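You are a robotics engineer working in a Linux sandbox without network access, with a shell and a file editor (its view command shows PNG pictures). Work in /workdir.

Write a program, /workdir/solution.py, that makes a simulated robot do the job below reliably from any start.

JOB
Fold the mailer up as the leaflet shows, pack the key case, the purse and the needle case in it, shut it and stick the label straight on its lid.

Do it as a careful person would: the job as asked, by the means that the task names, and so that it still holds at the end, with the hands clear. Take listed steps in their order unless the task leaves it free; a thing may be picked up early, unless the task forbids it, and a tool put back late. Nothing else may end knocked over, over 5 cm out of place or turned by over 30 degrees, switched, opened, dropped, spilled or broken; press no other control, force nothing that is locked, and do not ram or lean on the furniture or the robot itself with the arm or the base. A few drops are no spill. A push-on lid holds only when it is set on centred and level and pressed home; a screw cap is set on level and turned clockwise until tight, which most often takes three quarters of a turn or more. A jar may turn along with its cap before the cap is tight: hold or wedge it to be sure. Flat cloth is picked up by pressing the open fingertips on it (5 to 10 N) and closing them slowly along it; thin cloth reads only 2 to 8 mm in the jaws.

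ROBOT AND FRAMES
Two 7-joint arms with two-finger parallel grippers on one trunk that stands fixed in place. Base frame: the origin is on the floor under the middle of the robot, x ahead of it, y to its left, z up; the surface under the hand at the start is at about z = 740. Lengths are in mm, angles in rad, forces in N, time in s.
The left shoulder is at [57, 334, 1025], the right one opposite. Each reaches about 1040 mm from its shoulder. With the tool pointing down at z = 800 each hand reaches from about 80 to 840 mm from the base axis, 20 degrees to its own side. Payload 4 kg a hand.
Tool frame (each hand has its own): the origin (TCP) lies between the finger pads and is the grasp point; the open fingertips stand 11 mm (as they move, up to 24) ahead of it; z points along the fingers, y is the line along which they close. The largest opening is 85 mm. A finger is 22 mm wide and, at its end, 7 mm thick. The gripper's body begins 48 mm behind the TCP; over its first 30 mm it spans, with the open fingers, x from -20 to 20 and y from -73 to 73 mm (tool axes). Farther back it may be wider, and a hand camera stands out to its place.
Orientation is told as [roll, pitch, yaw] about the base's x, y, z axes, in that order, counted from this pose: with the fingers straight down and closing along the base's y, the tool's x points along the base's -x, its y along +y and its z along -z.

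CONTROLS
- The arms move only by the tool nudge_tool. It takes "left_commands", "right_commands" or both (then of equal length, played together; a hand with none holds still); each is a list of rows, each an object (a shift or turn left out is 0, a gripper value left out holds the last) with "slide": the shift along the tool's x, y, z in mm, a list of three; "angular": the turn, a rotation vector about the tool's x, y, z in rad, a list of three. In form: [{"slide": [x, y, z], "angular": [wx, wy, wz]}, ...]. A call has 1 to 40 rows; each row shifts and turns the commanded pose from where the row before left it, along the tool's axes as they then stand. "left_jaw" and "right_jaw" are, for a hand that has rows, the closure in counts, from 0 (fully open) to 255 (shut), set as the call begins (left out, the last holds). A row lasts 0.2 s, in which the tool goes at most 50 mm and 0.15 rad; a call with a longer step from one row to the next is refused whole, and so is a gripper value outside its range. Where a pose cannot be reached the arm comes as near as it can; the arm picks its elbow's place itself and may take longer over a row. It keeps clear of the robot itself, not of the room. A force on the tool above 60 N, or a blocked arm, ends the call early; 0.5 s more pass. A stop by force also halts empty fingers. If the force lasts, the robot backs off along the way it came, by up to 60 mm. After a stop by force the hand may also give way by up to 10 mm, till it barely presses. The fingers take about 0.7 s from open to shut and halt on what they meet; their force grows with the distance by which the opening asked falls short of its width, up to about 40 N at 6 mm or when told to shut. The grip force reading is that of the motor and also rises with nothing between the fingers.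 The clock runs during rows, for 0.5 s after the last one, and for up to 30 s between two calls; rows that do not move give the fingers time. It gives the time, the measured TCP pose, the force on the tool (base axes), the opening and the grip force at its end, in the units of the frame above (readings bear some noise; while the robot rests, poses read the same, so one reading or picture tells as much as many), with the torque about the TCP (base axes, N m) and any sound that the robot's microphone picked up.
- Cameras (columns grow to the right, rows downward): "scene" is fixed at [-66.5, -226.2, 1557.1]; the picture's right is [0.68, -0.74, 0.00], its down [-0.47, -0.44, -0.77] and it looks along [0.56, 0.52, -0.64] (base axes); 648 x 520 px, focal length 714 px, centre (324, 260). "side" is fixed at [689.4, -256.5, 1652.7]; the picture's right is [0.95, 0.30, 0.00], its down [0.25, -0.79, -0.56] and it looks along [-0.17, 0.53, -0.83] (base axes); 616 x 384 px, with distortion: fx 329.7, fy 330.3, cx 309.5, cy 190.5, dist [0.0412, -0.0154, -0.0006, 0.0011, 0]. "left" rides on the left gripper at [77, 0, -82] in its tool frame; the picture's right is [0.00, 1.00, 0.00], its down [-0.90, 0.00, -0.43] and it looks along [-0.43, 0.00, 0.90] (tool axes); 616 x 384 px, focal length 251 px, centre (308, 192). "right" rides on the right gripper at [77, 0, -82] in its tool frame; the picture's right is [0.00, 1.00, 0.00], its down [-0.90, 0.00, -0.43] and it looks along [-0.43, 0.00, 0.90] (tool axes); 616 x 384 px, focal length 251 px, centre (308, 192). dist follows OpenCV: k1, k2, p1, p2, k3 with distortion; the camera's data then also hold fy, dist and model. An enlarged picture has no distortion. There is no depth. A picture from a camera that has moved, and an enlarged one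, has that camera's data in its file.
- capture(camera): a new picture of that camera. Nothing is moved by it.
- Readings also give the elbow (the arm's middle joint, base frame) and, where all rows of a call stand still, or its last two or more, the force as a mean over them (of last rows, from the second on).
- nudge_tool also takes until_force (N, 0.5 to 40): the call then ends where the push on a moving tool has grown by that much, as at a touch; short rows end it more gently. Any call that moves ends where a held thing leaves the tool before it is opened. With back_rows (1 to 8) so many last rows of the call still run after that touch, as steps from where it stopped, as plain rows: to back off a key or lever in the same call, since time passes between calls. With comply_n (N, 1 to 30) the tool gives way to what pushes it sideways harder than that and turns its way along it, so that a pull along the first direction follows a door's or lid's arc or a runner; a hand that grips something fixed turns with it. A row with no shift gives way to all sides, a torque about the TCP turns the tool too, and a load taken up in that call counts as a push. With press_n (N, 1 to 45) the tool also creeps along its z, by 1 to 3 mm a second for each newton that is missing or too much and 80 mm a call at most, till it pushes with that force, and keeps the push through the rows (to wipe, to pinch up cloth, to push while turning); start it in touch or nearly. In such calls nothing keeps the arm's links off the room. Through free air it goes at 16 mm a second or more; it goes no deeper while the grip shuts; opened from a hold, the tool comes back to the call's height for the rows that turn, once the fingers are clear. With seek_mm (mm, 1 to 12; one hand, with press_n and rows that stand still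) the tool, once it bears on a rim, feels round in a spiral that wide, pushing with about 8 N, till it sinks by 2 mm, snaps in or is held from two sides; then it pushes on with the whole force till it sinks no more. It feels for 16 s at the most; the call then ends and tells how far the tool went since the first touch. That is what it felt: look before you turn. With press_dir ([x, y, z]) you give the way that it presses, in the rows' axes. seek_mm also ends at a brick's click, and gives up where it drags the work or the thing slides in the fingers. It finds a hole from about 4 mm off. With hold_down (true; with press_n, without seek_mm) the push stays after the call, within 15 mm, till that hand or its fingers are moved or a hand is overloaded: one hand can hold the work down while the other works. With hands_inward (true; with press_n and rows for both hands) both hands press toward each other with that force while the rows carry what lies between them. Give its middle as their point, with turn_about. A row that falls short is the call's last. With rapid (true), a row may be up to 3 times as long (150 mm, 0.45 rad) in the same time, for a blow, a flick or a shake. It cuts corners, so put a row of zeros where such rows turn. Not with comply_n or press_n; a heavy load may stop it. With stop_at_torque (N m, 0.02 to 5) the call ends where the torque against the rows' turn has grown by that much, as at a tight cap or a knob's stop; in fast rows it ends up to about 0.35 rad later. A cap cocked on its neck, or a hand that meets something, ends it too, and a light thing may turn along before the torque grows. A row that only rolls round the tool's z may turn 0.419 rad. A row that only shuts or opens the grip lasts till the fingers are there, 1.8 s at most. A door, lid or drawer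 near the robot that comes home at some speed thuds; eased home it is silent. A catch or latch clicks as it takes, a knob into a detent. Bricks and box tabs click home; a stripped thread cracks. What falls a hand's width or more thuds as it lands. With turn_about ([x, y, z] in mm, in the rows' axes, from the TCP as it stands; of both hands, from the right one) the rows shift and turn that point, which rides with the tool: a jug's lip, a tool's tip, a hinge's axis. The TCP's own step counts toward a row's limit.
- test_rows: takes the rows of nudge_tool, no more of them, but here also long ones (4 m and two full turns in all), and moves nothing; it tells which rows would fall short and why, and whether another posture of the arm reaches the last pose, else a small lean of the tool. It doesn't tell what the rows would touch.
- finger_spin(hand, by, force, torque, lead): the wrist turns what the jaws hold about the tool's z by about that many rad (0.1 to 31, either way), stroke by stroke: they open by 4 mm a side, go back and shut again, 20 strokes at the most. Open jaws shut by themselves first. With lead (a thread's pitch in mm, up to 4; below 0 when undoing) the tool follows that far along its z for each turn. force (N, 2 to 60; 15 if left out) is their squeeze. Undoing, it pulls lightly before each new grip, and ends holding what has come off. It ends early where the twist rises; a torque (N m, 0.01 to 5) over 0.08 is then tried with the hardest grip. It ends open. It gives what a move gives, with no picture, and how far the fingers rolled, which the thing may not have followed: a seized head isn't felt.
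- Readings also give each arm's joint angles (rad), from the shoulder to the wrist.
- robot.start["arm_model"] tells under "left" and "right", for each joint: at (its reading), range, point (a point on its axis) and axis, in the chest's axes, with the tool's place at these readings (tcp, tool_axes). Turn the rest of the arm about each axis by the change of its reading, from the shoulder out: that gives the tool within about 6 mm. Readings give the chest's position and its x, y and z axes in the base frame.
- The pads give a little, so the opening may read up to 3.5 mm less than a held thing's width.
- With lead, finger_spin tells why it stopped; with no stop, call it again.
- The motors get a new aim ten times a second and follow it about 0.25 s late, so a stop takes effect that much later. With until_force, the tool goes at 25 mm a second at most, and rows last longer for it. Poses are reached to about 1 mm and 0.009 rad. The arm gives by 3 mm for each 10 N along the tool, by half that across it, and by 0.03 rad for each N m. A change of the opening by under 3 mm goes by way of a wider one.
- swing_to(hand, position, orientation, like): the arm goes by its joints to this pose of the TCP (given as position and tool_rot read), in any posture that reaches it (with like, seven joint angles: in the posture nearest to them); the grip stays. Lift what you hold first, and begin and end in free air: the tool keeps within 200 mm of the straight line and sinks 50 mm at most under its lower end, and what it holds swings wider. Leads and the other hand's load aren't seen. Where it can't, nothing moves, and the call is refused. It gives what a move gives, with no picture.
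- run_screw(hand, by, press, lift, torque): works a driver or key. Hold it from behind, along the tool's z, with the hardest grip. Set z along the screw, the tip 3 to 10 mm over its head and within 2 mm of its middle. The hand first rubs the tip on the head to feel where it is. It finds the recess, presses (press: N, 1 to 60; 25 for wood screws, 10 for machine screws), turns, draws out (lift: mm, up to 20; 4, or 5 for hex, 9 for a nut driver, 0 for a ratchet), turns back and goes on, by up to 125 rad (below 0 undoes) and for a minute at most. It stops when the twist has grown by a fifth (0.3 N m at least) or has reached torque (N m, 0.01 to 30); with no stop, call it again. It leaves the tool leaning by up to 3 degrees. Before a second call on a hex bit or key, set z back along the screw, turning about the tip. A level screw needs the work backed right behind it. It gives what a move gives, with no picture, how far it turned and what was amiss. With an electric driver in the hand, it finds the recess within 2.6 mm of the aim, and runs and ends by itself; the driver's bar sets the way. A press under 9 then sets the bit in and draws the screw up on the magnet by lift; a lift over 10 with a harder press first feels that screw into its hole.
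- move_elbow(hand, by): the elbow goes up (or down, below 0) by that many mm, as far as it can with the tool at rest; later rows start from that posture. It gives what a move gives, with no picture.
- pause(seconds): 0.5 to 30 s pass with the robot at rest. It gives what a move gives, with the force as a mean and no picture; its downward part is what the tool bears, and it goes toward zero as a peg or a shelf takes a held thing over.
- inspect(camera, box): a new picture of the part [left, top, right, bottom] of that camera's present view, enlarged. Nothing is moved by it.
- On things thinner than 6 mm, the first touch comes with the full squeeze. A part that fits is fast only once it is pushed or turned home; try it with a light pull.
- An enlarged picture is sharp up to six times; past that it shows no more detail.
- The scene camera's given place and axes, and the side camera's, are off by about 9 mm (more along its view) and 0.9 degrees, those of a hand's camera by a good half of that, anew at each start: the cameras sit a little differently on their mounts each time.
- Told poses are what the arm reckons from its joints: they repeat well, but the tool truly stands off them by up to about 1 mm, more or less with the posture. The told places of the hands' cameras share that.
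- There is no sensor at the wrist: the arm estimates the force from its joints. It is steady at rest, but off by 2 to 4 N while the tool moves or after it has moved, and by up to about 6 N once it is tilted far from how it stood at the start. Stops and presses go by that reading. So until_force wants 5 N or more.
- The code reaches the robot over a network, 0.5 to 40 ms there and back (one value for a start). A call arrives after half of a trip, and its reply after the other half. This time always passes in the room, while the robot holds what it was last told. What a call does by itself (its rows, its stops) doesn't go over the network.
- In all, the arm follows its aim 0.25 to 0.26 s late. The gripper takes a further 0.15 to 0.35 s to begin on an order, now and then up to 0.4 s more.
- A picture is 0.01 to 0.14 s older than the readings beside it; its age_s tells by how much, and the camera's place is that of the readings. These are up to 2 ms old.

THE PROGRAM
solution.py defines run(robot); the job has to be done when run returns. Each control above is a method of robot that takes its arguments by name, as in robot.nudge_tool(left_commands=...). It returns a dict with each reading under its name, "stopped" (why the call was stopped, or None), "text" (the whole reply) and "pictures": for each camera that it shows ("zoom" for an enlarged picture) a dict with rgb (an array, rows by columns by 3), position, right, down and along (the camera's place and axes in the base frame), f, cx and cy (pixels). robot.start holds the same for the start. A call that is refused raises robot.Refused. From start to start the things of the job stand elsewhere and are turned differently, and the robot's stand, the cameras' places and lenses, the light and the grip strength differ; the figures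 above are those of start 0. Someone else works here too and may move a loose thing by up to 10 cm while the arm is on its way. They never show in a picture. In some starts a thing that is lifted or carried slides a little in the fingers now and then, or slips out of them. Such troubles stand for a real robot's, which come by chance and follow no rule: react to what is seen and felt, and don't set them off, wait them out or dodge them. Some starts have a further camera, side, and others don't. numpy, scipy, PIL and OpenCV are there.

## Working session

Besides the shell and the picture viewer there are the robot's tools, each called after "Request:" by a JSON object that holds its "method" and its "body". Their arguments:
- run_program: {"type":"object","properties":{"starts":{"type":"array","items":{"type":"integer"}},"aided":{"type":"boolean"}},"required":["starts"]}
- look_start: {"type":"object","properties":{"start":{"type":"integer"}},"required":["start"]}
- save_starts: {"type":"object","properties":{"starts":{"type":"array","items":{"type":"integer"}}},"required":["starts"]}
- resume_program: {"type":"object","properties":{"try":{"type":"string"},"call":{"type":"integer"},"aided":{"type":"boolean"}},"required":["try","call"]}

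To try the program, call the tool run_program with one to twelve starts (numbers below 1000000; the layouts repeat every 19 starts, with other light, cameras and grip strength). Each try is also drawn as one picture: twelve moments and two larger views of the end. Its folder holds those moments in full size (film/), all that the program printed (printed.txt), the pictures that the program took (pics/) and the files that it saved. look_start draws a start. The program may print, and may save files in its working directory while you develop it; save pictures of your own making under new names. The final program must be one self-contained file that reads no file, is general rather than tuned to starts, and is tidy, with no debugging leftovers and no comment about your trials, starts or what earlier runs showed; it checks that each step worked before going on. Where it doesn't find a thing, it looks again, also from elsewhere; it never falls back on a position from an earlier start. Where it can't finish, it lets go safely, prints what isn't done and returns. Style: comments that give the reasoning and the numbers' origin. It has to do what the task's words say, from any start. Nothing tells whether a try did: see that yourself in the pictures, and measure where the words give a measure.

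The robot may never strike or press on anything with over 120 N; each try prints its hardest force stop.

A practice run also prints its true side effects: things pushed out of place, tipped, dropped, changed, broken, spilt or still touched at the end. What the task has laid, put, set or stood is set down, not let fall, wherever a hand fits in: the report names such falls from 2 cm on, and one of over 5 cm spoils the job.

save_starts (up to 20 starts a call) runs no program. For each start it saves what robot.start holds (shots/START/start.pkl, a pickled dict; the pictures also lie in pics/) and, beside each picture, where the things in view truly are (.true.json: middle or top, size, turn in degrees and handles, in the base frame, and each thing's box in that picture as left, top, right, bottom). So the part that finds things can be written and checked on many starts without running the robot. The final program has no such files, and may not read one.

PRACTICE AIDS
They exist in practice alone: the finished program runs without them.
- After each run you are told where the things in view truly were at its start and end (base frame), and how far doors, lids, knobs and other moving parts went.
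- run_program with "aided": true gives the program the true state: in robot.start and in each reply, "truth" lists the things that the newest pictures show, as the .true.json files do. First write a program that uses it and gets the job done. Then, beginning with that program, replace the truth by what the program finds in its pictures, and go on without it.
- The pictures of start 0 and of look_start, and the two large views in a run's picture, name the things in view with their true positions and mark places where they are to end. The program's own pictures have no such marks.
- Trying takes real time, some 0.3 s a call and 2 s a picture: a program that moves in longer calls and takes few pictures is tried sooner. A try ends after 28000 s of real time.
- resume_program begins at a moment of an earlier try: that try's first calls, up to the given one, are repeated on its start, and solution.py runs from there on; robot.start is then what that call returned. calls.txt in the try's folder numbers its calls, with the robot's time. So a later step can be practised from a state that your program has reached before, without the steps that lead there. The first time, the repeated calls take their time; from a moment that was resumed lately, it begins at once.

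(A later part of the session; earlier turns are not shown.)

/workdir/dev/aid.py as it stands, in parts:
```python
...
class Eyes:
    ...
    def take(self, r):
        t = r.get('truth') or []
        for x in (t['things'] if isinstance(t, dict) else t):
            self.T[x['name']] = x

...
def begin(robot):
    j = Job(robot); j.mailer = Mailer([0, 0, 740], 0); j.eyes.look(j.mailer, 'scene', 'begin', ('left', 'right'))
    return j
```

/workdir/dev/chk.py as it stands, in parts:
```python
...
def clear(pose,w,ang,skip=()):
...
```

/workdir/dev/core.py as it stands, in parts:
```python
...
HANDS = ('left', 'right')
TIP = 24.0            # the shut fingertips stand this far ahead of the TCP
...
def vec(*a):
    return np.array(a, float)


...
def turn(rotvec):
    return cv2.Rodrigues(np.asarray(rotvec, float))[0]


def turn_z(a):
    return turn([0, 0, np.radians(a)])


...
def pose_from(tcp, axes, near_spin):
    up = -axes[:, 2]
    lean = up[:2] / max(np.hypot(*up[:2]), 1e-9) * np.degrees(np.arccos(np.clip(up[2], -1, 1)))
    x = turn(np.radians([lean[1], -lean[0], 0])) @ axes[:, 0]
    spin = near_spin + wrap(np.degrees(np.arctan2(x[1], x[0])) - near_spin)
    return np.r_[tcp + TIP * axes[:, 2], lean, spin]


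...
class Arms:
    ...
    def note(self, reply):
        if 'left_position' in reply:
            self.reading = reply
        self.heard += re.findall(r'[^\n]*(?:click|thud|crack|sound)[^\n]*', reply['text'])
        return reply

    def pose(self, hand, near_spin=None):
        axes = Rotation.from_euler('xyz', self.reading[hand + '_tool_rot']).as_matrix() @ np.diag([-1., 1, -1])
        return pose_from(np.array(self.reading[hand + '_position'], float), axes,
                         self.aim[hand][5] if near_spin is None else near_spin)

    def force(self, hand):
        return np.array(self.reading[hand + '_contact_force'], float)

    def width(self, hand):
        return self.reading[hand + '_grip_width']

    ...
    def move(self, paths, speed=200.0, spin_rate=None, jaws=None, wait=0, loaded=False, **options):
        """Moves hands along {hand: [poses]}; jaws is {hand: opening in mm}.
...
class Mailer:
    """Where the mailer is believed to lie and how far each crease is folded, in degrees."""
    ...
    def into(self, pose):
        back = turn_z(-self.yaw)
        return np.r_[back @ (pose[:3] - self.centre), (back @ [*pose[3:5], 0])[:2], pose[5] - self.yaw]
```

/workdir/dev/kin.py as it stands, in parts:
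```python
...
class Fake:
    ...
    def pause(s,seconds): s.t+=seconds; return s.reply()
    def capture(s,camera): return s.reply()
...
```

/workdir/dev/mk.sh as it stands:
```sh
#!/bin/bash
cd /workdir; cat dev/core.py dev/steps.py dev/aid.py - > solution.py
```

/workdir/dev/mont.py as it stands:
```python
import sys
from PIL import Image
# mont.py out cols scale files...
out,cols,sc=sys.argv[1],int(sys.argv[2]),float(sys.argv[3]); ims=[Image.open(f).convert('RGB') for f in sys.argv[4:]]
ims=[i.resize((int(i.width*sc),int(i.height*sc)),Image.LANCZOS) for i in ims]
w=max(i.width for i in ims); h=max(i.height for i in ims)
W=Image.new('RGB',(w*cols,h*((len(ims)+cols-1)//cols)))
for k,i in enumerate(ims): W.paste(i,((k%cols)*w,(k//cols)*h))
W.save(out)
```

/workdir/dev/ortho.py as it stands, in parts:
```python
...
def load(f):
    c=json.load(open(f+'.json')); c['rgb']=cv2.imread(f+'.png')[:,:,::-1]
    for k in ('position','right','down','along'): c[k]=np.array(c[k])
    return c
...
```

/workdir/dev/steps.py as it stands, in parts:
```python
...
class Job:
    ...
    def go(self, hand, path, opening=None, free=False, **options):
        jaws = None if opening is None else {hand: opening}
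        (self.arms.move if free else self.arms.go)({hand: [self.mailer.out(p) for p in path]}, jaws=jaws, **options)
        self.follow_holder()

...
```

View /workdir/tmp/m.png

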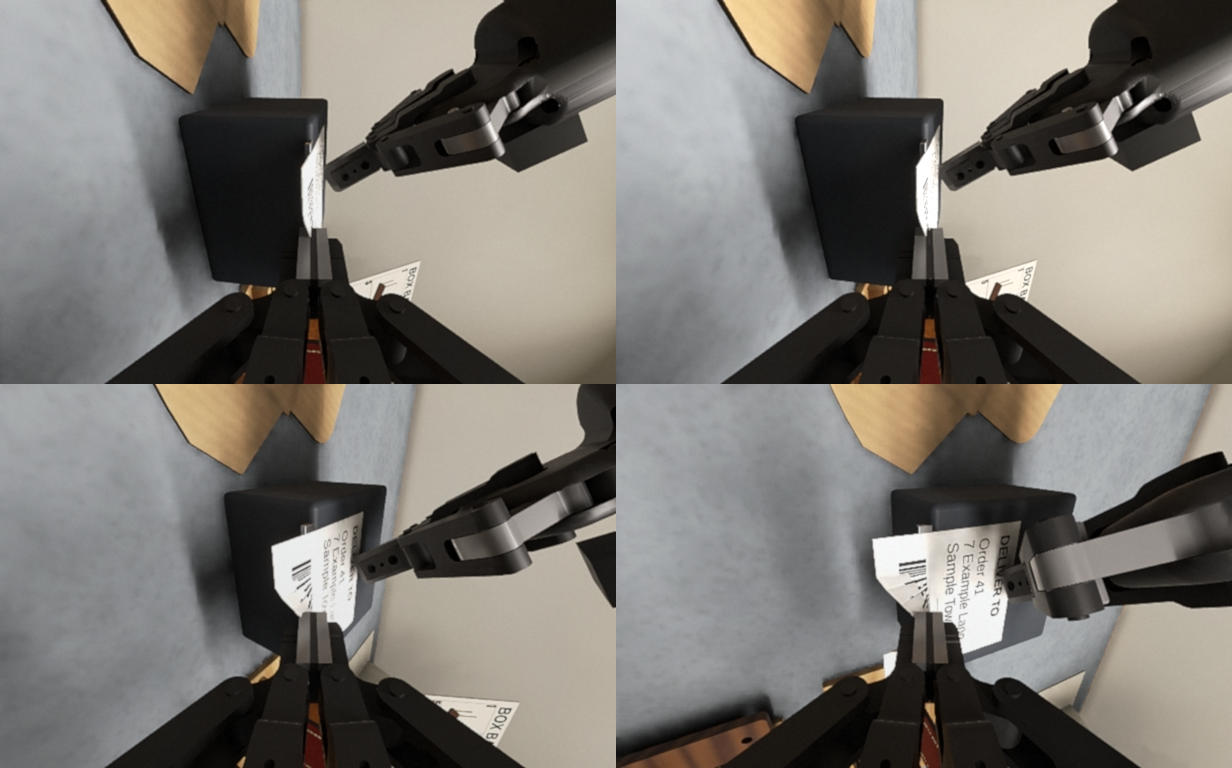

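```bash
cd /workdir; python dev/mont.py tmp/m.png 3 0.8 runs/052_start12/w06_th90_z.png runs/052_start12/w11_s45_z.png runs/052_start12/w13_s72_z.png runs/052_start12/w15_rest_z.png runs/050_start18/w08_up80_z.png runs/050_start18/w09_rest_z.png; python -c "
import json
d=json.load(open('/workdir/shots/12/pics/000_scene.true.json'))
th=d['things'] if isinstance(d,dict) else d
print([k for k in d] if isinstance(d,dict) else '')
for t in th: print(json.dumps(t)[:260])
"
```

```text
['time_s', 'things']
{"name": "mailer", "centre": [516.0, 251.0, 741.0], "size": [196.0, 123.0, 3.0], "yaw": -89.0, "tilt": 0, "foot_top_z": [740.0, 743.0], "box": [254, 265, 339, 354]}
{"name": "key case", "centre": [454.0, 633.0, 748.0], "size": [95.0, 48.0, 17.0], "yaw": 70.0, "tilt": 0, "foot_top_z": [740.0, 757.0], "box": [274, 155, 312, 189]}
{"name": "mailer inside", "top": [520.0, 251.0, 743.0], "size": [152.0, 96.0], "yaw": -89.0}
{"name": "purse", "centre": [682.0, 603.0, 749.0], "size": [76.0, 52.0, 18.0], "yaw": 159.0, "tilt": 0, "foot_top_z": [740.0, 758.0], "box": [379, 172, 418, 198]}
{"name": "needle case", "centre": [645.0, 478.0, 748.0], "size": [70.0, 40.0, 16.0], "yaw": 106.0, "tilt": 0, "foot_top_z": [740.0, 756.0], "box": [366, 207, 393, 238]}
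{"name": "label", "centre": [651.0, 0.0, 815.0], "size": [92.0, 92.0, 0.0], "yaw": -75.0, "tilt": 0, "foot_top_z": [814.0, 816.0], "box": [333, 383, 417, 455]}
{"name": "mailer right front ear", "centre": [425.0, 126.0, 741.0], "handles": [[429.0, 104.0, 741.0]], "moves": "turns", "axis": [-1.0, -0.02, 0.0], "pivot": [422.0, 153.0, 741.0], "now": -0.0, "shut_open": [90.0, 0.0], "box": [211, 346, 253, 378]}
{"name": "mailer left inner wall", "centre": [511.0, 459.0, 741.0], "handles": [[511.0, 485.0, 741.0]], "moves": "turns", "axis": [1.0, 0.02, 0.0], "pivot": [512.0, 425.0, 741.0], "now": 0.0, "shut_open": [90.0, 0.0], "box": [279, 215, 340, 240]}
{"name": "mailer right wall top", "centre": [521.0, 80.0, 741.0], "moves": "turns", "axis": [-1.0, -0.02, 0.0], "pivot": [520.0, 83.0, 741.0], "now": 0.0, "shut_open": [90.0, 0.0], "box": [249, 386, 327, 394]}
{"name": "mailer right inner wall", "centre": [521.0, 43.0, 741.0], "handles": [[522.0, 16.0, 741.0]], "moves": "turns", "axis": [-1.0, -0.02, 0.0], "pivot": [521.0, 77.0, 741.0], "now": 0.0, "shut_open": [90.0, 0.0], "box": [243, 390, 326, 437]}
{"name": "mailer right outer wall", "centre": [520.0, 118.0, 741.0], "moves": "turns", "axis": [-1.0, -0.02, 0.0], "pivot": [519.0, 152.0, 741.0], "now": 0.0, "shut_open": [90.0, 0.0], "box": [247, 350, 332, 392]}
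{"name": "mailer left wall top", "centre": [512.0, 421.0, 741.0], "moves": "turns", "axis": [1.0, 0.02, 0.0], "pivot": [512.0, 418.0, 741.0], "now": 0.0, "shut_open": [90.0, 0.0], "box": [278, 237, 339, 242]}
{"name": "mailer front wall", "centre": [421.0, 248.0, 741.0], "moves": "turns", "axis": [-0.02, 1.0, 0.0], "pivot": [455.0, 249.0, 741.0], "now": 0.0, "shut_open": [90.0, 0.0], "box": [213, 264, 271, 349]}
{"name": "mailer left outer wall", "centre": [513.0, 384.0, 741.0], "moves": "turns", "axis": [1.0, 0.02, 0.0], "pivot": [514.0, 349.0, 741.0], "now": 0.0, "shut_open": [90.0, 0.0], "box": [272, 239, 341, 267]}
{"name": "mailer left front ear", "centre": [419.0, 371.0, 741.0], "handles": [[422.0, 393.0, 741.0]], "moves": "turns", "axis": [1.0, 0.02, 0.0], "pivot": [417.0, 343.0, 741.0], "now": -0.0, "shut_open": [90.0, 0.0], "box": [236, 244, 274, 266]}
{"name": "mailer left back ear", "centre": [608.0, 375.0, 741.0], "handles": [[604.0, 397.0, 741.0]], "moves": "turns", "axis": [1.0, 0.02, 0.0], "pivot": [611.0, 348.0, 741.0], "now": 0.0, "shut_open": [90.0, 0.0], "box": [340, 248, 375, 270]}
```

View /workdir/tmp/m.png

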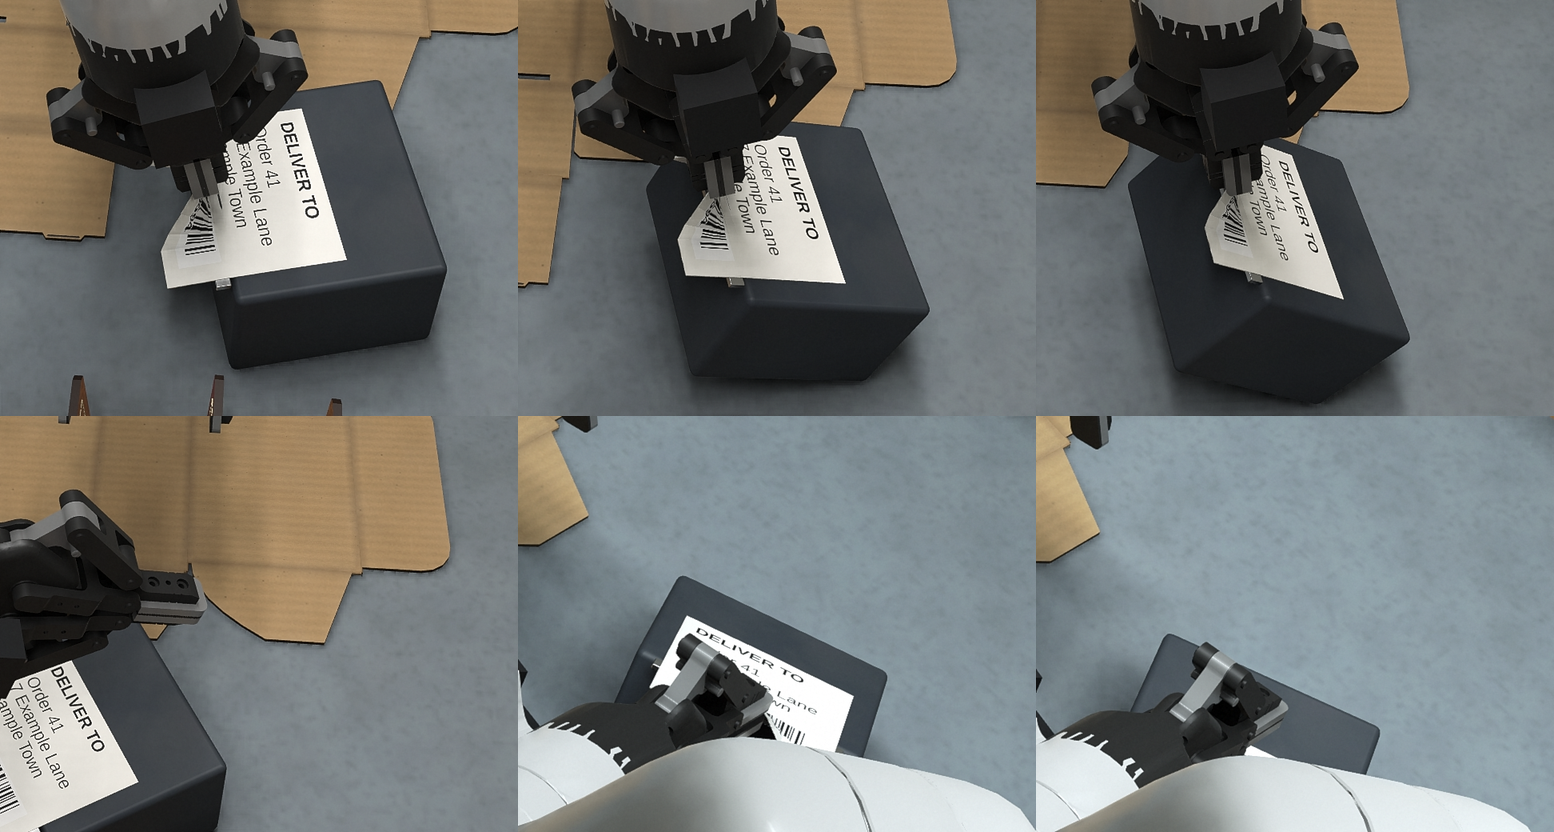

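```bash
cd /workdir; python -c "
import json
for n in range(19):
    d=json.load(open(f'shots/{n}/pics/000_scene.true.json'))['things']
    T={t['name']:t for t in d}
    print(n,T['mailer']['centre'][:2],T['mailer']['yaw'],T.get('label',{}).get('centre'),T.get('label',{}).get('yaw'))
"
cat > tmp/lab.py <<'EOF'
def label_grip(centre, yaw, pitch, askew, depth=11, rise=3):
    frame = turn_z(yaw) @ turn([np.radians(-pitch), 0, 0]) @ turn_z(-askew)
    axes = frame @ np.array([[-1., 0, 0], [0, 0, 1], [0, 1, 0]]).T
    tip = np.asarray(centre) + turn_z(yaw) @ vec(0, -46 + depth, rise)
    return pose_from(tip - TIP * axes[:, 2], axes, 90)

def run(robot):
    j=begin(robot); m=j.mailer; arms=j.arms; E=j.eyes
    arms.aim={h:arms.pose(h,90) for h in HANDS}
    t=E.T['label']; c=np.array(t['centre']); yaw=t['yaw']; F=Mailer(c,yaw)
    V=VARIANT[min(VARIANT,key=lambda k:abs(k[0]-c[0])+abs(k[1]-c[1]))]; print('variant',V)
    def at(pitch,v,z,u=0,ask=0):
        p=label_grip(c,yaw,pitch,ask); p[:3]=c+turn_z(yaw)@vec(u,v,z); return p
    idle=np.zeros(3)
    def look(tag):
        r=robot.capture(camera='right'); E.take(r); Image.fromarray(r['pictures']['right']['rgb']).save('w%02d_%s.png'%(E.n,tag)); E.n+=1
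        t=E.T['label']; f=turn_z(-yaw)@(arms.force('right')-idle); lc=F.into(np.r_[t['centre'],0,0,0])[:3].round()
        print(tag,F.into(arms.pose('right'))[:3],'w',arms.width('right'),'F',f.round(),lc,t['tilt'],t['foot_top_z'][0],*arms.heard); arms.heard.clear()
        return np.linalg.norm(f)
    def mv(p,**k): return arms.move({'right':[p]},speed=k.pop('speed',15),loaded=True,wait=k.pop('wait',3),**k)
    def ramp(tag,f,steps,limit=14):
        for s in steps:
            mv(f(s))
            if look('%s%d'%(tag,s))>limit: mv(f(0)); return False
        return True
    pitch,z0,u={'up':(10,9,0),'flat':(2,1.5,0),'corner':(10,7,32),'finger':(10,3,0),'down':(4,1.5,0),'time':(10,7,0)}[V]
    arms.go({'right':[np.r_[arms.aim['right'][:5],at(pitch,-34,z0)[5]]]})
    arms.go({'right':[at(pitch,-90,70,u),at(pitch,-65,z0+3,u)]},jaws={'right':26})
    arms.go({'right':[at(pitch,-34,z0,u)]},speed=40,wait=2); idle=arms.force('right')
    if V=='finger':
        ramp('f',lambda s:at(pitch,-34,3+s),(10,14,18,24,32,45)); return
    mv(at(pitch,-34,z0,u),jaws={'right':0},wait=5); look('pinched')
    if V=='up':
        if ramp('u',lambda s:at(pitch,-34,z0+s),(3,7,12,20,35)): return
        ramp('uf',lambda s:at(pitch,-34-s,z0+s),(3,7,12,20,35))
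    if V=='flat':
        print(arms.reading['text'][:900])
        if ramp('o',lambda s:at(pitch,-34-s,z0),(2,5,9,14,20,35),24): return
        if ramp('s',lambda s:at(pitch,-34,z0,s),(4,9,15,25)): return
        ramp('t',lambda s:at(pitch,-34,z0,0,s),(4,9,15,25))
    if V=='corner':
        if ramp('u',lambda s:at(pitch,-34,z0+s,u-s*s/100),(4,9,15,25,40)): return
    if V=='down':
        if ramp('d',lambda s:at(pitch,-34-s,z0-s/2),(3,7,12,20),22): return
        mv(at(pitch,-74,z0+20),speed=200,wait=0); look('jerk')
    if V=='time':
        mv(at(pitch,-35,z0+5))
        for k in range(3): arms.note(robot.pause(seconds=12)); look('wait')
EOF
```

```text
0 [414.0, 255.0] -94.0 [679.0, -31.0, 815.0] -53.0
1 [412.0, 205.0] -101.0 [719.0, -3.0, 815.0] -98.0
2 [451.0, 257.0] -97.0 [777.0, 87.0, 815.0] -72.0
3 [409.0, 266.0] -97.0 [575.0, 5.0, 815.0] -78.0
4 [593.0, 240.0] -105.0 [727.0, -20.0, 815.0] -127.0
5 [472.0, 286.0] -111.0 [587.0, 20.0, 815.0] -124.0
6 [474.0, 230.0] -85.0 [733.0, -69.0, 815.0] -87.0
7 [446.0, 264.0] 30.0 [583.0, -4.0, 815.0] -73.0
8 [372.0, 331.0] -105.0 [668.0, 40.0, 815.0] -59.0
9 [527.0, 213.0] -120.0 [695.0, -71.0, 815.0] -91.0
10 [451.0, 184.0] -98.0 [672.0, -25.0, 815.0] -119.0
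11 [419.0, 266.0] -86.0 [641.0, -2.0, 815.0] -107.0
12 [516.0, 251.0] -89.0 [651.0, 0.0, 815.0] -75.0
13 [564.0, 178.0] -68.0 [788.0, -24.0, 815.0] -117.0
14 [477.0, 252.0] -118.0 [602.0, -50.0, 815.0] -90.0
15 [600.0, 301.0] -117.0 [757.0, -6.0, 815.0] -103.0
16 [610.0, 221.0] -86.0 [769.0, -1.0, 815.0] -91.0
17 [446.0, 377.0] -64.0 [606.0, 61.0, 815.0] -65.0
18 [487.0, 353.0] -93.0 [641.0, 30.0, 815.0] -69.0
```

```bash
cd /workdir; (echo "VARIANT={(719,-3):'up',(733,-69):'flat',(695,-71):'corner',(641,-2):'finger',(769,-1):'down',(757,-6):'time'}"; cat tmp/lab.py) | dev/mk.sh
```

```text
(no output)
```

Request:
{"method": "run_program", "body": {"starts": [1,6,9,11,16,15], "aided": true}}

```text
start 1: the program ran to its end; ended at 24 s after 18 calls; force stops 0; side effects: or label is still touched; picture: runs/055_start1/film.png
truly, at the start (base frame, mm): mailer middle [412.0, 205.0, 741.0], turned -101.0 degrees; key case middle [422.0, 538.0, 748.0], turned 44.0 degrees; mailer inside top [416.0, 204.0, 743.0], turned -101.0 degrees; purse middle [554.0, 427.0, 749.0], turned -57.0 degrees; needle case middle [652.0, 480.0, 748.0], turned 51.0 degrees; label middle [719.0, -3.0, 815.0], turned -98.0 degrees; mailer right inner wall middle [372.0, 1.0, 741.0], turned to 0.0 degrees (shut 90.0, open 0.0); mailer right wall top middle [380.0, 37.0, 741.0], turned to 0.0 degrees (shut 90.0, open 0.0); mailer left inner wall middle [452.0, 409.0, 741.0], turned to 0.0 degrees (shut 90.0, open 0.0); mailer right outer wall middle [387.0, 75.0, 741.0], turned to 0.0 degrees (shut 90.0, open 0.0); mailer left wall top middle [445.0, 373.0, 741.0], turned to 0.0 degrees (shut 90.0, open 0.0); mailer right back ear middle [482.0, 67.0, 741.0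], turned to 0.0 degrees (shut 90.0, open 0.0); mailer right front ear middle [296.0, 103.0, 741.0], turned to -0.0 degrees (shut 90.0, open 0.0); mailer left outer wall middle [438.0, 336.0, 741.0], turned to 0.0 degrees (shut 90.0, open 0.0); mailer left front ear middle [343.0, 344.0, 741.0], turned to -0.0 degrees (shut 90.0, open 0.0); mailer left back ear middle [529.0, 307.0, 741.0], turned to 0.0 degrees (shut 90.0, open 0.0)
truly, at the end (base frame, mm): mailer middle [412.0, 205.0, 741.0], turned -101.0 degrees; key case middle [422.0, 538.0, 748.0], turned 44.0 degrees; mailer inside top [416.0, 204.0, 743.0], turned -101.0 degrees; purse middle [554.0, 427.0, 749.0], turned -57.0 degrees; needle case middle [652.0, 480.0, 748.0], turned 51.0 degrees; label middle [718.0, -4.0, 822.0], turned -97.0 degrees; label feeder middle [754.0, -8.0, 779.0], turned -97.0 degrees; mailer right lid wing middle [578.0, 58.0, 741.0], turned to 0.0 degrees (shut 90.0, open 0.0); mailer tuck flap middle [688.0, 151.0, 741.0], turned to -0.0 degrees (shut 90.0, open 0.0); mailer lid middle [599.0, 169.0, 741.0], turned to -0.0 degrees (shut 90.0, open 0.0); mailer right back ear middle [482.0, 67.0, 741.0], turned to 0.0 degrees (shut 90.0, open 0.0); leather gusset middle [593.0, -203.0, 805.0], turned -90.0 degrees; mailer back wall middle [507.0, 187.0, 741.0], turned to -0.0 degrees (shut 90.0, open 0.0); plain wall middle [645.0, -255.0, 805.0], turned -90.0 degrees; wall stand middle [590.0, -255.0, 754.0], turned -90.0 degrees; pocket wall middle [534.0, -255.0, 805.0], turned -90.0 degrees
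truly, parts that move: mailer right inner wall turns from 90 (shut) to 0 (open) degrees: 0 at the start, 0 to 0 on the way, 0 at the end; mailer right wall top turns from 90 (shut) to 0 (open) degrees: 0 at the start, 0 to 0 on the way, 0 at the end; mailer left inner wall turns from 90 (shut) to 0 (open) degrees: 0 at the start, 0 to 0 on the way, 0 at the end; mailer right outer wall turns from 90 (shut) to 0 (open) degrees: 0 at the start, 0 to 0 on the way, 0 at the end; mailer left wall top turns from 90 (shut) to 0 (open) degrees: 0 at the start, 0 to 0 on the way, 0 at the end; mailer right back ear turns from 90 (shut) to 0 (open) degrees: 0 at the start, 0 to 0 on the way, 0 at the end; mailer right front ear turns from 90 (shut) to 0 (open) degrees: -0 at the start, -0 to -0 on the way, -0 at the end; mailer left outer wall turns from 90 (shut) to 0 (open) degrees: 0 at the start, 0 to 0 on the way, 0 at the end
begin       t0 c[412 205] y-101 p [-277   -9  265] F [0 0 0] 
variant up
pinched [ -0.1 -35.    7.1] w 1.6 F [ 2. -1. -3.] [0. 0. 5.] 0 814.0
u3 [ -0.1 -33.9  10. ] w 2.4 F [ 1. -1. -7.] [0. 0. 6.] 0 814.0
u7 [  0.2 -33.   12.4] w 3.2 F [ -1.   4. -14.] [1. 0. 8.] 0 815.0
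uf3 [  0.3 -34.9   9.1] w 1.9 F [ -2.   6. -11.] [ 1. -1.  6.] 0 814.0
uf7 [  2.  -36.9  11.7] w 2.7 F [ -2.  11. -13.] [ 2. -4.  7.] 0 814.0

start 6: the program ran to its end; ended at 25 s after 20 calls; force stops 0; side effects: or label is still touched; picture: runs/055_start6/film.png
truly, at the start (base frame, mm): mailer middle [474.0, 230.0, 741.0], turned -85.0 degrees; key case middle [637.0, 472.0, 748.0], turned -154.0 degrees; mailer inside top [477.0, 230.0, 743.0], turned -85.0 degrees; purse middle [513.0, 636.0, 749.0], turned 64.0 degrees; needle case middle [501.0, 528.0, 748.0], turned -105.0 degrees; label middle [733.0, -69.0, 815.0], turned -87.0 degrees; mailer right front ear middle [390.0, 99.0, 741.0], turned to -0.0 degrees (shut 90.0, open 0.0); mailer right wall top middle [488.0, 60.0, 741.0], turned to 0.0 degrees (shut 90.0, open 0.0); mailer right outer wall middle [485.0, 97.0, 741.0], turned to 0.0 degrees (shut 90.0, open 0.0); mailer right inner wall middle [492.0, 22.0, 741.0], turned to 0.0 degrees (shut 90.0, open 0.0); mailer front wall middle [378.0, 221.0, 741.0], turned to 0.0 degrees (shut 90.0, open 0.0); mailer left inner wall middle [455.0, 437.0, 741.0], turned to 0.0 degrees (shut 90.0, open 0.0); mailer left wall top middle [459.0, 400.0, 741.0], turned to 0.0 degrees (shut 90.0, open 0.0); mailer left outer wall middle [462.0, 362.0, 741.0], turned to 0.0 degrees (shut 90.0, open 0.0); mailer right back ear middle [579.0, 116.0, 741.0], turned to 0.0 degrees (shut 90.0, open 0.0); mailer left front ear middle [368.0, 344.0, 741.0], turned to -0.0 degrees (shut 90.0, open 0.0)
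truly, at the end (base frame, mm): mailer middle [474.0, 230.0, 741.0], turned -85.0 degrees; key case middle [637.0, 472.0, 748.0], turned -154.0 degrees; mailer inside top [477.0, 230.0, 743.0], turned -85.0 degrees; purse middle [513.0, 636.0, 749.0], turned 64.0 degrees; needle case middle [501.0, 528.0, 748.0], turned -105.0 degrees; label middle [704.0, -72.0, 816.0], turned -85.0 degrees; label feeder middle [741.0, -68.0, 777.0], turned -85.0 degrees; leather gusset middle [643.0, -203.0, 805.0], turned -90.0 degrees; plain wall middle [695.0, -255.0, 805.0], turned -90.0 degrees; pocket wall middle [584.0, -255.0, 805.0], turned -90.0 degrees; wall stand middle [640.0, -255.0, 754.0], turned -90.0 degrees; mailer right inner wall middle [492.0, 22.0, 741.0], turned to 0.0 degrees (shut 90.0, open 0.0); mailer right back ear middle [579.0, 116.0, 741.0], turned to 0.0 degrees (shut 90.0, open 0.0); mailer right wall top middle [488.0, 60.0, 741.0], turned to 0.0 degrees (shut 90.0, open 0.0); mailer right lid wing middle [674.0, 134.0, 741.0], turned to 0.0 degrees (shut 90.0, open 0.0); leather gusset middle [643.0, -307.0, 805.0], turned -90.0 degrees
truly, parts that move: mailer right front ear turns from 90 (shut) to 0 (open) degrees: -0 at the start, -0 to -0 on the way, -0 at the end; mailer right wall top turns from 90 (shut) to 0 (open) degrees: 0 at the start, 0 to 0 on the way, 0 at the end; mailer right outer wall turns from 90 (shut) to 0 (open) degrees: 0 at the start, 0 to 0 on the way, 0 at the end; mailer right inner wall turns from 90 (shut) to 0 (open) degrees: 0 at the start, 0 to 0 on the way, 0 at the end; mailer front wall turns from 90 (shut) to 0 (open) degrees: 0 at the start, 0 to 0 on the way, 0 at the end; mailer left inner wall turns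 from 90 (shut) to 0 (open) degrees: 0 at the start, 0 to 0 on the way, 0 at the end; mailer left wall top turns from 90 (shut) to 0 (open) degrees: 0 at the start, 0 to 0 on the way, 0 at the end; mailer left outer wall turns from 90 (shut) to 0 (open) degrees: 0 at the start, 0 to 0 on the way, 0 at the end
begin       t0 c[474 230] y-85 p [-257  -13  299] F [0 0 0] 
variant flat
pinched [ -0.5 -33.9   1.5] w 0.5 F [1. 0. 1.] [0. 0. 0.] 0 814.0
t: 14.1
left_position: [438.9, 485.0, 1062.7]
left_tool_rot: [0.0, 0.0, 0.0]
left_contact_force: [-0.5, -1.1, 0.1]
left_mean force: [-0.44, -1.21, -0.02]
left_wrist_torque: [0.24, -0.16, -0.04]
left_grip_width: 85.2
left_grasp_force: 0.0
left_joint angles: [0.061, 0.26, 0.597, 1.541, -0.148, 1.386, -2.594]
left_elbow: [171.8, 330.0, 1430.9]
right_position: [675.2, -71.4, 817.3]
right_tool_rot: [1.538, 0.002, -1.522]
right_contact_force: [0.2, 0.7, -0.7]
right_mean force: [0.24, 1.58, -1.15]
right_wrist_torque: [-0.25, -0.37, 0.12]
right_grip_width: 0.5
right_grasp_force: 24.4
right_joint angles: [0.703, 1.288, 0.044, 1.895, 2.503, 1.545, -1.632]
right_elbow: [371.9, -72.9, 1142.0]
right joints allow a turn about the tool's z of: [2.269, -5.236]
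chest position: [-0.1, -0.1, 1024.9]
chest axes: [[1.0, 0.0, 0.0], [0.0, 1.0, 0.0], [0.0, 0.0, 1.0]]
o2 [ -0.5 -34.    1.6] w 0.5 F [0. 4. 0.] [0. 0. 1.] 0 814.0
o5 [ -0.6 -34.1   1.7] w 0.5 F [-2. 11.  0.] [0. 0. 1.] 0 814.0
o9 [  0.2 -36.5   1.5] w 0.5 F [-1. 17.  1.] [-0. -2.  1.] 0 814.0
o14 [  0.5 -40.8   1.5] w 0.5 F [-2. 17.  0.] [ 1. -7.  0.] 1 813.0
o20 [  1.4 -48.6   1.6] w 0.5 F [ 0. 14.  0.] [  0. -14.   1.] 0 814.0
o35 [  1.7 -63.7   1.8] w 0.5 F [ 1. 13.  0.] [  0. -29.   1.] 0 814.0

start 9: the program ran to its end; ended at 22 s after 15 calls; force stops 0; side effects: or label is still touched; picture: runs/055_start9/film.png
truly, at the start (base frame, mm): mailer middle [527.0, 213.0, 741.0], turned -120.0 degrees; key case middle [479.0, 590.0, 748.0], turned 115.0 degrees; mailer inside top [530.0, 211.0, 743.0], turned -120.0 degrees; purse middle [714.0, 549.0, 749.0], turned -86.0 degrees; needle case middle [615.0, 547.0, 748.0], turned -40.0 degrees; label middle [695.0, -71.0, 815.0], turned -91.0 degrees; mailer right inner wall middle [422.0, 33.0, 741.0], turned to 0.0 degrees (shut 90.0, open 0.0); mailer right wall top middle [441.0, 65.0, 741.0], turned to 0.0 degrees (shut 90.0, open 0.0); mailer right outer wall middle [460.0, 98.0, 741.0], turned to 0.0 degrees (shut 90.0, open 0.0); mailer right front ear middle [383.0, 155.0, 741.0], turned to -0.0 degrees (shut 90.0, open 0.0); mailer right back ear middle [547.0, 59.0, 741.0], turned to 0.0 degrees (shut 90.0, open 0.0); mailer front wall middle [444.0, 261.0, 741.0], turned to 0.0 degrees (shut 90.0, open 0.0); mailer left front ear middle [507.0, 366.0, 741.0], turned to -0.0 degrees (shut 90.0, open 0.0); mailer right lid wing middle [635.0, 19.0, 741.0], turned to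 0.0 degrees (shut 90.0, open 0.0); mailer back wall middle [610.0, 164.0, 741.0], turned to -0.0 degrees (shut 90.0, open 0.0); top frame middle [465.0, -255.0, 761.0], turned -90.0 degrees
truly, at the end (base frame, mm): mailer middle [527.0, 213.0, 741.0], turned -120.0 degrees; key case middle [479.0, 590.0, 748.0], turned 115.0 degrees; mailer inside top [530.0, 211.0, 743.0], turned -120.0 degrees; purse middle [714.0, 549.0, 749.0], turned -86.0 degrees; needle case middle [615.0, 547.0, 748.0], turned -40.0 degrees; label middle [695.0, -71.0, 819.0], turned -92.0 degrees; leather gusset middle [643.0, -203.0, 805.0], turned -90.0 degrees; label feeder middle [732.0, -72.0, 777.0], turned -92.0 degrees; mailer right lid wing middle [635.0, 19.0, 741.0], turned to 0.0 degrees (shut 90.0, open 0.0); pocket wall middle [584.0, -255.0, 805.0], turned -90.0 degrees; plain wall middle [695.0, -255.0, 805.0], turned -90.0 degrees; wall stand middle [640.0, -255.0, 754.0], turned -90.0 degrees; mailer right back ear middle [547.0, 59.0, 741.0], turned to 0.0 degrees (shut 90.0, open 0.0); leather gusset middle [643.0, -307.0, 805.0], turned -90.0 degrees; mailer tuck flap middle [770.0, 71.0, 741.0], turned to -0.0 degrees (shut 90.0, open 0.0); top frame middle [465.0, -255.0, 761.0], turned -90.0 degrees
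truly, parts that move: mailer right inner wall turns from 90 (shut) to 0 (open) degrees: 0 at the start, 0 to 0 on the way, 0 at the end; mailer right wall top turns from 90 (shut) to 0 (open) degrees: 0 at the start, 0 to 0 on the way, 0 at the end; mailer right outer wall turns from 90 (shut) to 0 (open) degrees: 0 at the start, 0 to 0 on the way, 0 at the end; mailer right front ear turns from 90 (shut) to 0 (open) degrees: -0 at the start, -0 to -0 on the way, -0 at the end; mailer right back ear turns from 90 (shut) to 0 (open) degrees: 0 at the start, 0 to 0 on the way, 0 at the end; mailer front wall turns from 90 (shut) to 0 (open) degrees: 0 at the start, 0 to 0 on the way, 0 at the end; mailer left front ear turns from 90 (shut) to 0 (open) degrees: -0 at the start, -0 to -0 on the way, -0 at the end; mailer right lid wing turns from 90 (shut) to 0 (open) degrees: 0 at the start, 0 to 0 on the way, 0 at the end
begin       t0 c[527 213] y-120 p [-222 -290  231] F [0 0 0] 
variant corner
pinched [ 31.4 -34.4   5.7] w 0.8 F [-1. -2.  0.] [0. 0. 4.] 0 814.0
u4 [ 31.3 -33.1   9.6] w 2.5 F [-1.  1. -5.] [0. 0. 6.] 0 814.0
u9 [ 31.1 -32.2  12.4] w 3.2 F [-2.  5. -8.] [0. 0. 8.] 0 814.0
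u15 [ 30.6 -30.9  15.7] w 4.4 F [ -1.   8. -12.] [0. 0. 9.] 0 814.0

start 11: the program ran to its end; ended at 21 s after 18 calls; force stops 0; side effects: none; picture: runs/055_start11/film.png
truly, at the start (base frame, mm): mailer middle [419.0, 266.0, 741.0], turned -86.0 degrees; key case middle [367.0, 606.0, 748.0], turned -110.0 degrees; mailer inside top [423.0, 267.0, 743.0], turned -86.0 degrees; purse middle [513.0, 533.0, 749.0], turned 77.0 degrees; needle case middle [553.0, 711.0, 748.0], turned -39.0 degrees; label middle [641.0, -2.0, 815.0], turned -107.0 degrees; mailer right inner wall middle [433.0, 59.0, 741.0], turned to 0.0 degrees (shut 90.0, open 0.0); mailer right wall top middle [430.0, 96.0, 741.0], turned to 0.0 degrees (shut 90.0, open 0.0); mailer right front ear middle [333.0, 138.0, 741.0], turned to -0.0 degrees (shut 90.0, open 0.0); mailer right outer wall middle [428.0, 134.0, 741.0], turned to 0.0 degrees (shut 90.0, open 0.0); mailer left inner wall middle [406.0, 474.0, 741.0], turned to 0.0 degrees (shut 90.0, open 0.0); mailer left wall top middle [409.0, 437.0, 741.0], turned to 0.0 degrees (shut 90.0, open 0.0); mailer right back ear middle [522.0, 150.0, 741.0], turned to 0.0 degrees (shut 90.0, open 0.0); leather gusset middle [543.0, -153.0, 805.0], turned -90.0 degrees; mailer left back ear middle [506.0, 395.0, 741.0], turned to 0.0 degrees (shut 90.0, open 0.0); mailer left outer wall middle [411.0, 399.0, 741.0], turned to 0.0 degrees (shut 90.0, open 0.0)
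truly, at the end (base frame, mm): mailer middle [419.0, 266.0, 741.0], turned -86.0 degrees; key case middle [367.0, 606.0, 748.0], turned -110.0 degrees; mailer inside top [423.0, 267.0, 743.0], turned -86.0 degrees; purse middle [513.0, 533.0, 749.0], turned 77.0 degrees; needle case middle [553.0, 711.0, 748.0], turned -39.0 degrees; label middle [641.0, -2.0, 815.0], turned -107.0 degrees; label feeder middle [676.0, -13.0, 777.0], turned -107.0 degrees; leather gusset middle [543.0, -153.0, 805.0], turned -90.0 degrees; mailer right back ear middle [522.0, 150.0, 741.0], turned to 0.0 degrees (shut 90.0, open 0.0); mailer right lid wing middle [617.0, 166.0, 741.0], turned to 0.0 degrees (shut 90.0, open 0.0); mailer right inner wall middle [433.0, 59.0, 741.0], turned to 0.0 degrees (shut 90.0, open 0.0); mailer right wall top middle [430.0, 96.0, 741.0], turned to 0.0 degrees (shut 90.0, open 0.0); plain wall middle [595.0, -205.0, 805.0], turned -90.0 degrees; mailer right outer wall middle [428.0, 134.0, 741.0], turned to 0.0 degrees (shut 90.0, open 0.0); pocket wall middle [484.0, -205.0, 805.0], turned -90.0 degrees; wall stand middle [540.0, -205.0, 754.0], turned -90.0 degrees
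truly, parts that move: mailer right inner wall turns from 90 (shut) to 0 (open) degrees: 0 at the start, 0 to 0 on the way, 0 at the end; mailer right wall top turns from 90 (shut) to 0 (open) degrees: 0 at the start, 0 to 0 on the way, 0 at the end; mailer right front ear turns from 90 (shut) to 0 (open) degrees: -0 at the start, -0 to -0 on the way, -0 at the end; mailer right outer wall turns from 90 (shut) to 0 (open) degrees: 0 at the start, 0 to 0 on the way, 0 at the end; mailer left inner wall turns from 90 (shut) to 0 (open) degrees: 0 at the start, 0 to 0 on the way, 0 at the end; mailer left wall top turns from 90 (shut) to 0 (open) degrees: 0 at the start, 0 to 0 on the way, 0 at the end; mailer right back ear turns from 90 (shut) to 0 (open) degrees: 0 at the start, 0 to 0 on the way, 0 at the end; mailer left back ear turns from 90 (shut) to 0 (open) degrees: 0 at the start, 0 to 0 on the way, 0 at the end
begin       t0 c[419 266] y-86 p [-313   77  239] F [0 0 0] 
variant finger
f10 [ -0.1 -33.7  13.2] w 26.8 F [-0.  0. -1.] [0. 0. 1.] 0 814.0
f14 [  0.2 -33.9  17.2] w 26.8 F [-1.  1. -1.] [0. 0. 3.] 0 814.0
f18 [ -0.4 -33.1  21. ] w 26.8 F [-0.  1. -0.] [0. 0. 5.] 0 814.0
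f24 [ -0.2 -33.   27.2] w 26.8 F [-1.  1. -1.] [0. 0. 8.] 0 814.0
f32 [ -0.2 -33.6  35.5] w 26.8 F [-0.  2. -0.] [ 0.  0. 11.] 0 814.0
f45 [ -0.  -33.3  48.3] w 26.8 F [-0.  1. -1.] [0. 0. 0.] 0 814.0

start 16: the program ran to its end; ended at 21 s after 16 calls; force stops 0; side effects: or label is still touched; picture: runs/055_start16/film.png
truly, at the start (base frame, mm): mailer middle [610.0, 221.0, 741.0], turned -86.0 degrees; key case middle [655.0, 575.0, 748.0], turned 21.0 degrees; mailer inside top [614.0, 221.0, 743.0], turned -86.0 degrees; purse middle [731.0, 476.0, 749.0], turned 156.0 degrees; needle case middle [458.0, 526.0, 748.0], turned 121.0 degrees; label middle [769.0, -1.0, 815.0], turned -91.0 degrees; mailer right front ear middle [525.0, 92.0, 741.0], turned to -0.0 degrees (shut 90.0, open 0.0); lid middle [80.0, 650.0, 1093.0], turned 0.0 degrees; button tin middle [80.0, 650.0, 1017.0], turned 0.0 degrees; mailer front wall middle [515.0, 214.0, 741.0], turned to 0.0 degrees (shut 90.0, open 0.0); mailer left inner wall middle [595.0, 428.0, 741.0], turned to 0.0 degrees (shut 90.0, open 0.0); mailer right wall top middle [623.0, 50.0, 741.0], turned to 0.0 degrees (shut 90.0, open 0.0); mailer right outer wall middle [620.0, 88.0, 741.0], turned to 0.0 degrees (shut 90.0, open 0.0); mailer right inner wall middle [626.0, 13.0, 741.0], turned to 0.0 degrees (shut 90.0, open 0.0); mailer left front ear middle [507.0, 336.0, 741.0], turned to -0.0 degrees (shut 90.0, open 0.0); mailer left wall top middle [598.0, 391.0, 741.0], turned to 0.0 degrees (shut 90.0, open 0.0)
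truly, at the end (base frame, mm): mailer middle [610.0, 221.0, 741.0], turned -86.0 degrees; key case middle [655.0, 575.0, 748.0], turned 21.0 degrees; mailer inside top [614.0, 221.0, 743.0], turned -86.0 degrees; purse middle [731.0, 476.0, 749.0], turned 156.0 degrees; needle case middle [458.0, 526.0, 748.0], turned 121.0 degrees; label middle [757.0, -1.0, 816.0], turned -90.0 degrees; mailer right inner wall middle [626.0, 13.0, 741.0], turned to 0.0 degrees (shut 90.0, open 0.0); label feeder middle [799.0, -1.0, 784.0], turned -90.0 degrees; mailer right wall top middle [623.0, 50.0, 741.0], turned to 0.0 degrees (shut 90.0, open 0.0); mailer right back ear middle [714.0, 106.0, 741.0], turned to 0.0 degrees (shut 90.0, open 0.0); mailer right outer wall middle [620.0, 88.0, 741.0], turned to 0.0 degrees (shut 90.0, open 0.0); mailer right lid wing middle [809.0, 122.0, 741.0], turned to 0.0 degrees (shut 90.0, open 0.0); leather gusset middle [693.0, -203.0, 805.0], turned -90.0 degrees; mailer right front ear middle [525.0, 92.0, 741.0], turned to -0.0 degrees (shut 90.0, open 0.0); mailer back wall middle [706.0, 228.0, 741.0], turned to -0.0 degrees (shut 90.0, open 0.0); plain wall middle [745.0, -255.0, 805.0], turned -90.0 degrees
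truly, parts that move: mailer right front ear turns from 90 (shut) to 0 (open) degrees: -0 at the start, -0 to -0 on the way, -0 at the end; mailer front wall turns from 90 (shut) to 0 (open) degrees: 0 at the start, 0 to 0 on the way, 0 at the end; mailer left inner wall turns from 90 (shut) to 0 (open) degrees: 0 at the start, 0 to 0 on the way, 0 at the end; mailer right wall top turns from 90 (shut) to 0 (open) degrees: 0 at the start, 0 to 0 on the way, 0 at the end; mailer right outer wall turns from 90 (shut) to 0 (open) degrees: 0 at the start, 0 to 0 on the way, 0 at the end; mailer right inner wall turns from 90 (shut) to 0 (open) degrees: 0 at the start, 0 to 0 on the way, 0 at the end; mailer left front ear turns from 90 (shut) to 0 (open) degrees: -0 at the start, -0 to -0 on the way, -0 at the end; mailer left wall top turns from 90 (shut) to 0 (open) degrees: 0 at the start, 0 to 0 on the way, 0 at the end
begin       t0 c[610 221] y-86 p [-330 -151  322] F [0 0 0] 
variant down
pinched [  0.  -34.4   1.6] w 0.4 F [-0.  0.  0.] [0. 0. 1.] 0 814.0
d3 [ -0.1 -34.4   1.4] w 0.4 F [-0.  4.  2.] [0. 0. 1.] 0 814.0
d7 [  0.2 -34.5   1.3] w 0.4 F [-2. 14.  2.] [0. 0. 1.] 0 814.0
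d12 [  0.4 -38.1   0.8] w 0.4 F [-3. 16.  3.] [ 0. -4.  0.] 2 813.0
d20 [  0.4 -46.1  -0.4] w 0.7 F [-2. 16.  8.] [  0. -12.   1.] 8 809.0

start 15: the program ran to its end; ended at 49 s after 15 calls; force stops 0; side effects: or label is still touched; picture: runs/055_start15/film.png
truly, at the start (base frame, mm): mailer middle [600.0, 301.0, 741.0], turned -117.0 degrees; key case middle [540.0, 553.0, 748.0], turned -113.0 degrees; mailer inside top [603.0, 300.0, 743.0], turned -117.0 degrees; purse middle [680.0, 652.0, 749.0], turned 77.0 degrees; needle case middle [791.0, 423.0, 748.0], turned -6.0 degrees; label middle [757.0, -6.0, 815.0], turned -103.0 degrees; mailer left front ear middle [570.0, 453.0, 741.0], turned to -0.0 degrees (shut 90.0, open 0.0); mailer left wall top middle [677.0, 454.0, 741.0], turned to 0.0 degrees (shut 90.0, open 0.0); mailer left inner wall middle [694.0, 487.0, 741.0], turned to 0.0 degrees (shut 90.0, open 0.0); mailer front wall middle [514.0, 344.0, 741.0], turned to 0.0 degrees (shut 90.0, open 0.0); mailer left outer wall middle [660.0, 420.0, 741.0], turned to 0.0 degrees (shut 90.0, open 0.0); mailer right inner wall middle [506.0, 116.0, 741.0], turned to 0.0 degrees (shut 90.0, open 0.0); mailer right wall top middle [523.0, 149.0, 741.0], turned to 0.0 degrees (shut 90.0, open 0.0); mailer right front ear middle [460.0, 235.0, 741.0], turned to -0.0 degrees (shut 90.0, open 0.0); mailer right outer wall middle [540.0, 183.0, 741.0], turned to 0.0 degrees (shut 90.0, open 0.0); mailer left back ear middle [740.0, 368.0, 741.0], turned to 0.0 degrees (shut 90.0, open 0.0)
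truly, at the end (base frame, mm): mailer middle [600.0, 301.0, 741.0], turned -117.0 degrees; key case middle [540.0, 553.0, 748.0], turned -113.0 degrees; mailer inside top [603.0, 300.0, 743.0], turned -117.0 degrees; purse middle [680.0, 652.0, 749.0], turned 77.0 degrees; needle case middle [791.0, 423.0, 748.0], turned -6.0 degrees; label middle [757.0, -5.0, 821.0], turned -104.0 degrees; label feeder middle [793.0, -14.0, 777.0], turned -104.0 degrees; mailer right lid wing middle [720.0, 115.0, 741.0], turned to 0.0 degrees (shut 90.0, open 0.0); mailer right back ear middle [629.0, 149.0, 741.0], turned to 0.0 degrees (shut 90.0, open 0.0); leather gusset middle [693.0, -203.0, 805.0], turned -90.0 degrees; mailer lid middle [770.0, 216.0, 741.0], turned to -0.0 degrees (shut 90.0, open 0.0); mailer right inner wall middle [506.0, 116.0, 741.0], turned to 0.0 degrees (shut 90.0, open 0.0); mailer tuck flap middle [851.0, 175.0, 741.0], turned to -0.0 degrees (shut 90.0, open 0.0); mailer right wall top middle [523.0, 149.0, 741.0], turned to 0.0 degrees (shut 90.0, open 0.0); mailer right outer wall middle [540.0, 183.0, 741.0], turned to 0.0 degrees (shut 90.0, open 0.0); plain wall middle [745.0, -255.0, 805.0], turned -90.0 degrees
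truly, parts that move: mailer left front ear turns from 90 (shut) to 0 (open) degrees: -0 at the start, -0 to -0 on the way, -0 at the end; mailer left wall top turns from 90 (shut) to 0 (open) degrees: 0 at the start, 0 to 0 on the way, 0 at the end; mailer left inner wall turns from 90 (shut) to 0 (open) degrees: 0 at the start, 0 to 0 on the way, 0 at the end; mailer front wall turns from 90 (shut) to 0 (open) degrees: 0 at the start, 0 to 0 on the way, 0 at the end; mailer left outer wall turns from 90 (shut) to 0 (open) degrees: 0 at the start, 0 to 0 on the way, 0 at the end; mailer right inner wall turns from 90 (shut) to 0 (open) degrees: 0 at the start, 0 to 0 on the way, 0 at the end; mailer right wall top turns from 90 (shut) to 0 (open) degrees: 0 at the start, 0 to 0 on the way, 0 at the end; mailer right front ear turns from 90 (shut) to 0 (open) degrees: -0 at the start, -0 to -0 on the way, -0 at the end
begin       t0 c[600 301] y-117 p [-179 -207  249] F [0 0 0] 
variant time
pinched [  0.7 -34.4   5.3] w 0.7 F [ 0. -1. -0.] [0. 0. 4.] 0 814.0
wait [  1.5 -33.8  10. ] w 2.2 F [ 1.  2. -7.] [0. 0. 6.] 0 814.0
wait [  1.8 -34.   10.6] w 2.5 F [ 3.  2. -7.] [0. 0. 6.] 0 814.0
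wait [  1.7 -34.5  10.9] w 2.5 F [ 4.  1. -6.] [-1. -0.  6.] 0 814.0
```

```bash
cd /workdir; ls runs/055_start9 runs/055_start11 runs/055_start1 runs/055_start1/film; python dev/mont.py tmp/m.png 2 1 runs/055_start9/w04_u15.png runs/055_start11/w05_f32.png runs/055_start1/w03_u7.png runs/055_start16/w05_d20.png; tail -5 runs/055_start1/calls.txt
```

```text
runs/055_start1:
calls.txt
film
film.png
pics
printed.txt
solution.py
v00_begin_left.png
v00_begin_right.png
v00_begin_scene.png
w01_pinched.png
w02_u3.png
w03_u7.png
w04_uf3.png
w05_uf7.png

runs/055_start1/film:
00_0s.png
01_0s.png
02_0s.png
03_0s.png
04_9s.png
05_9s.png
06_15s.png
07_15s.png
08_20s.png
09_20s.png
10_24s.png
11_24s.png

runs/055_start11:
calls.txt
film
film.png
pics
printed.txt
solution.py
v00_begin_left.png
v00_begin_right.png
v00_begin_scene.png
w01_f10.png
w02_f14.png
w03_f18.png
w04_f24.png
w05_f32.png
w06_f45.png

runs/055_start9:
calls.txt
film
film.png
pics
printed.txt
solution.py
v00_begin_left.png
v00_begin_right.png
v00_begin_scene.png
w01_pinched.png
w02_u4.png
w03_u9.png
w04_u15.png
14 20.0 s nudge_tool
15 20.1 s capture
16 21.7 s nudge_tool
17 21.7 s capture
18 23.8 s nudge_tool
```

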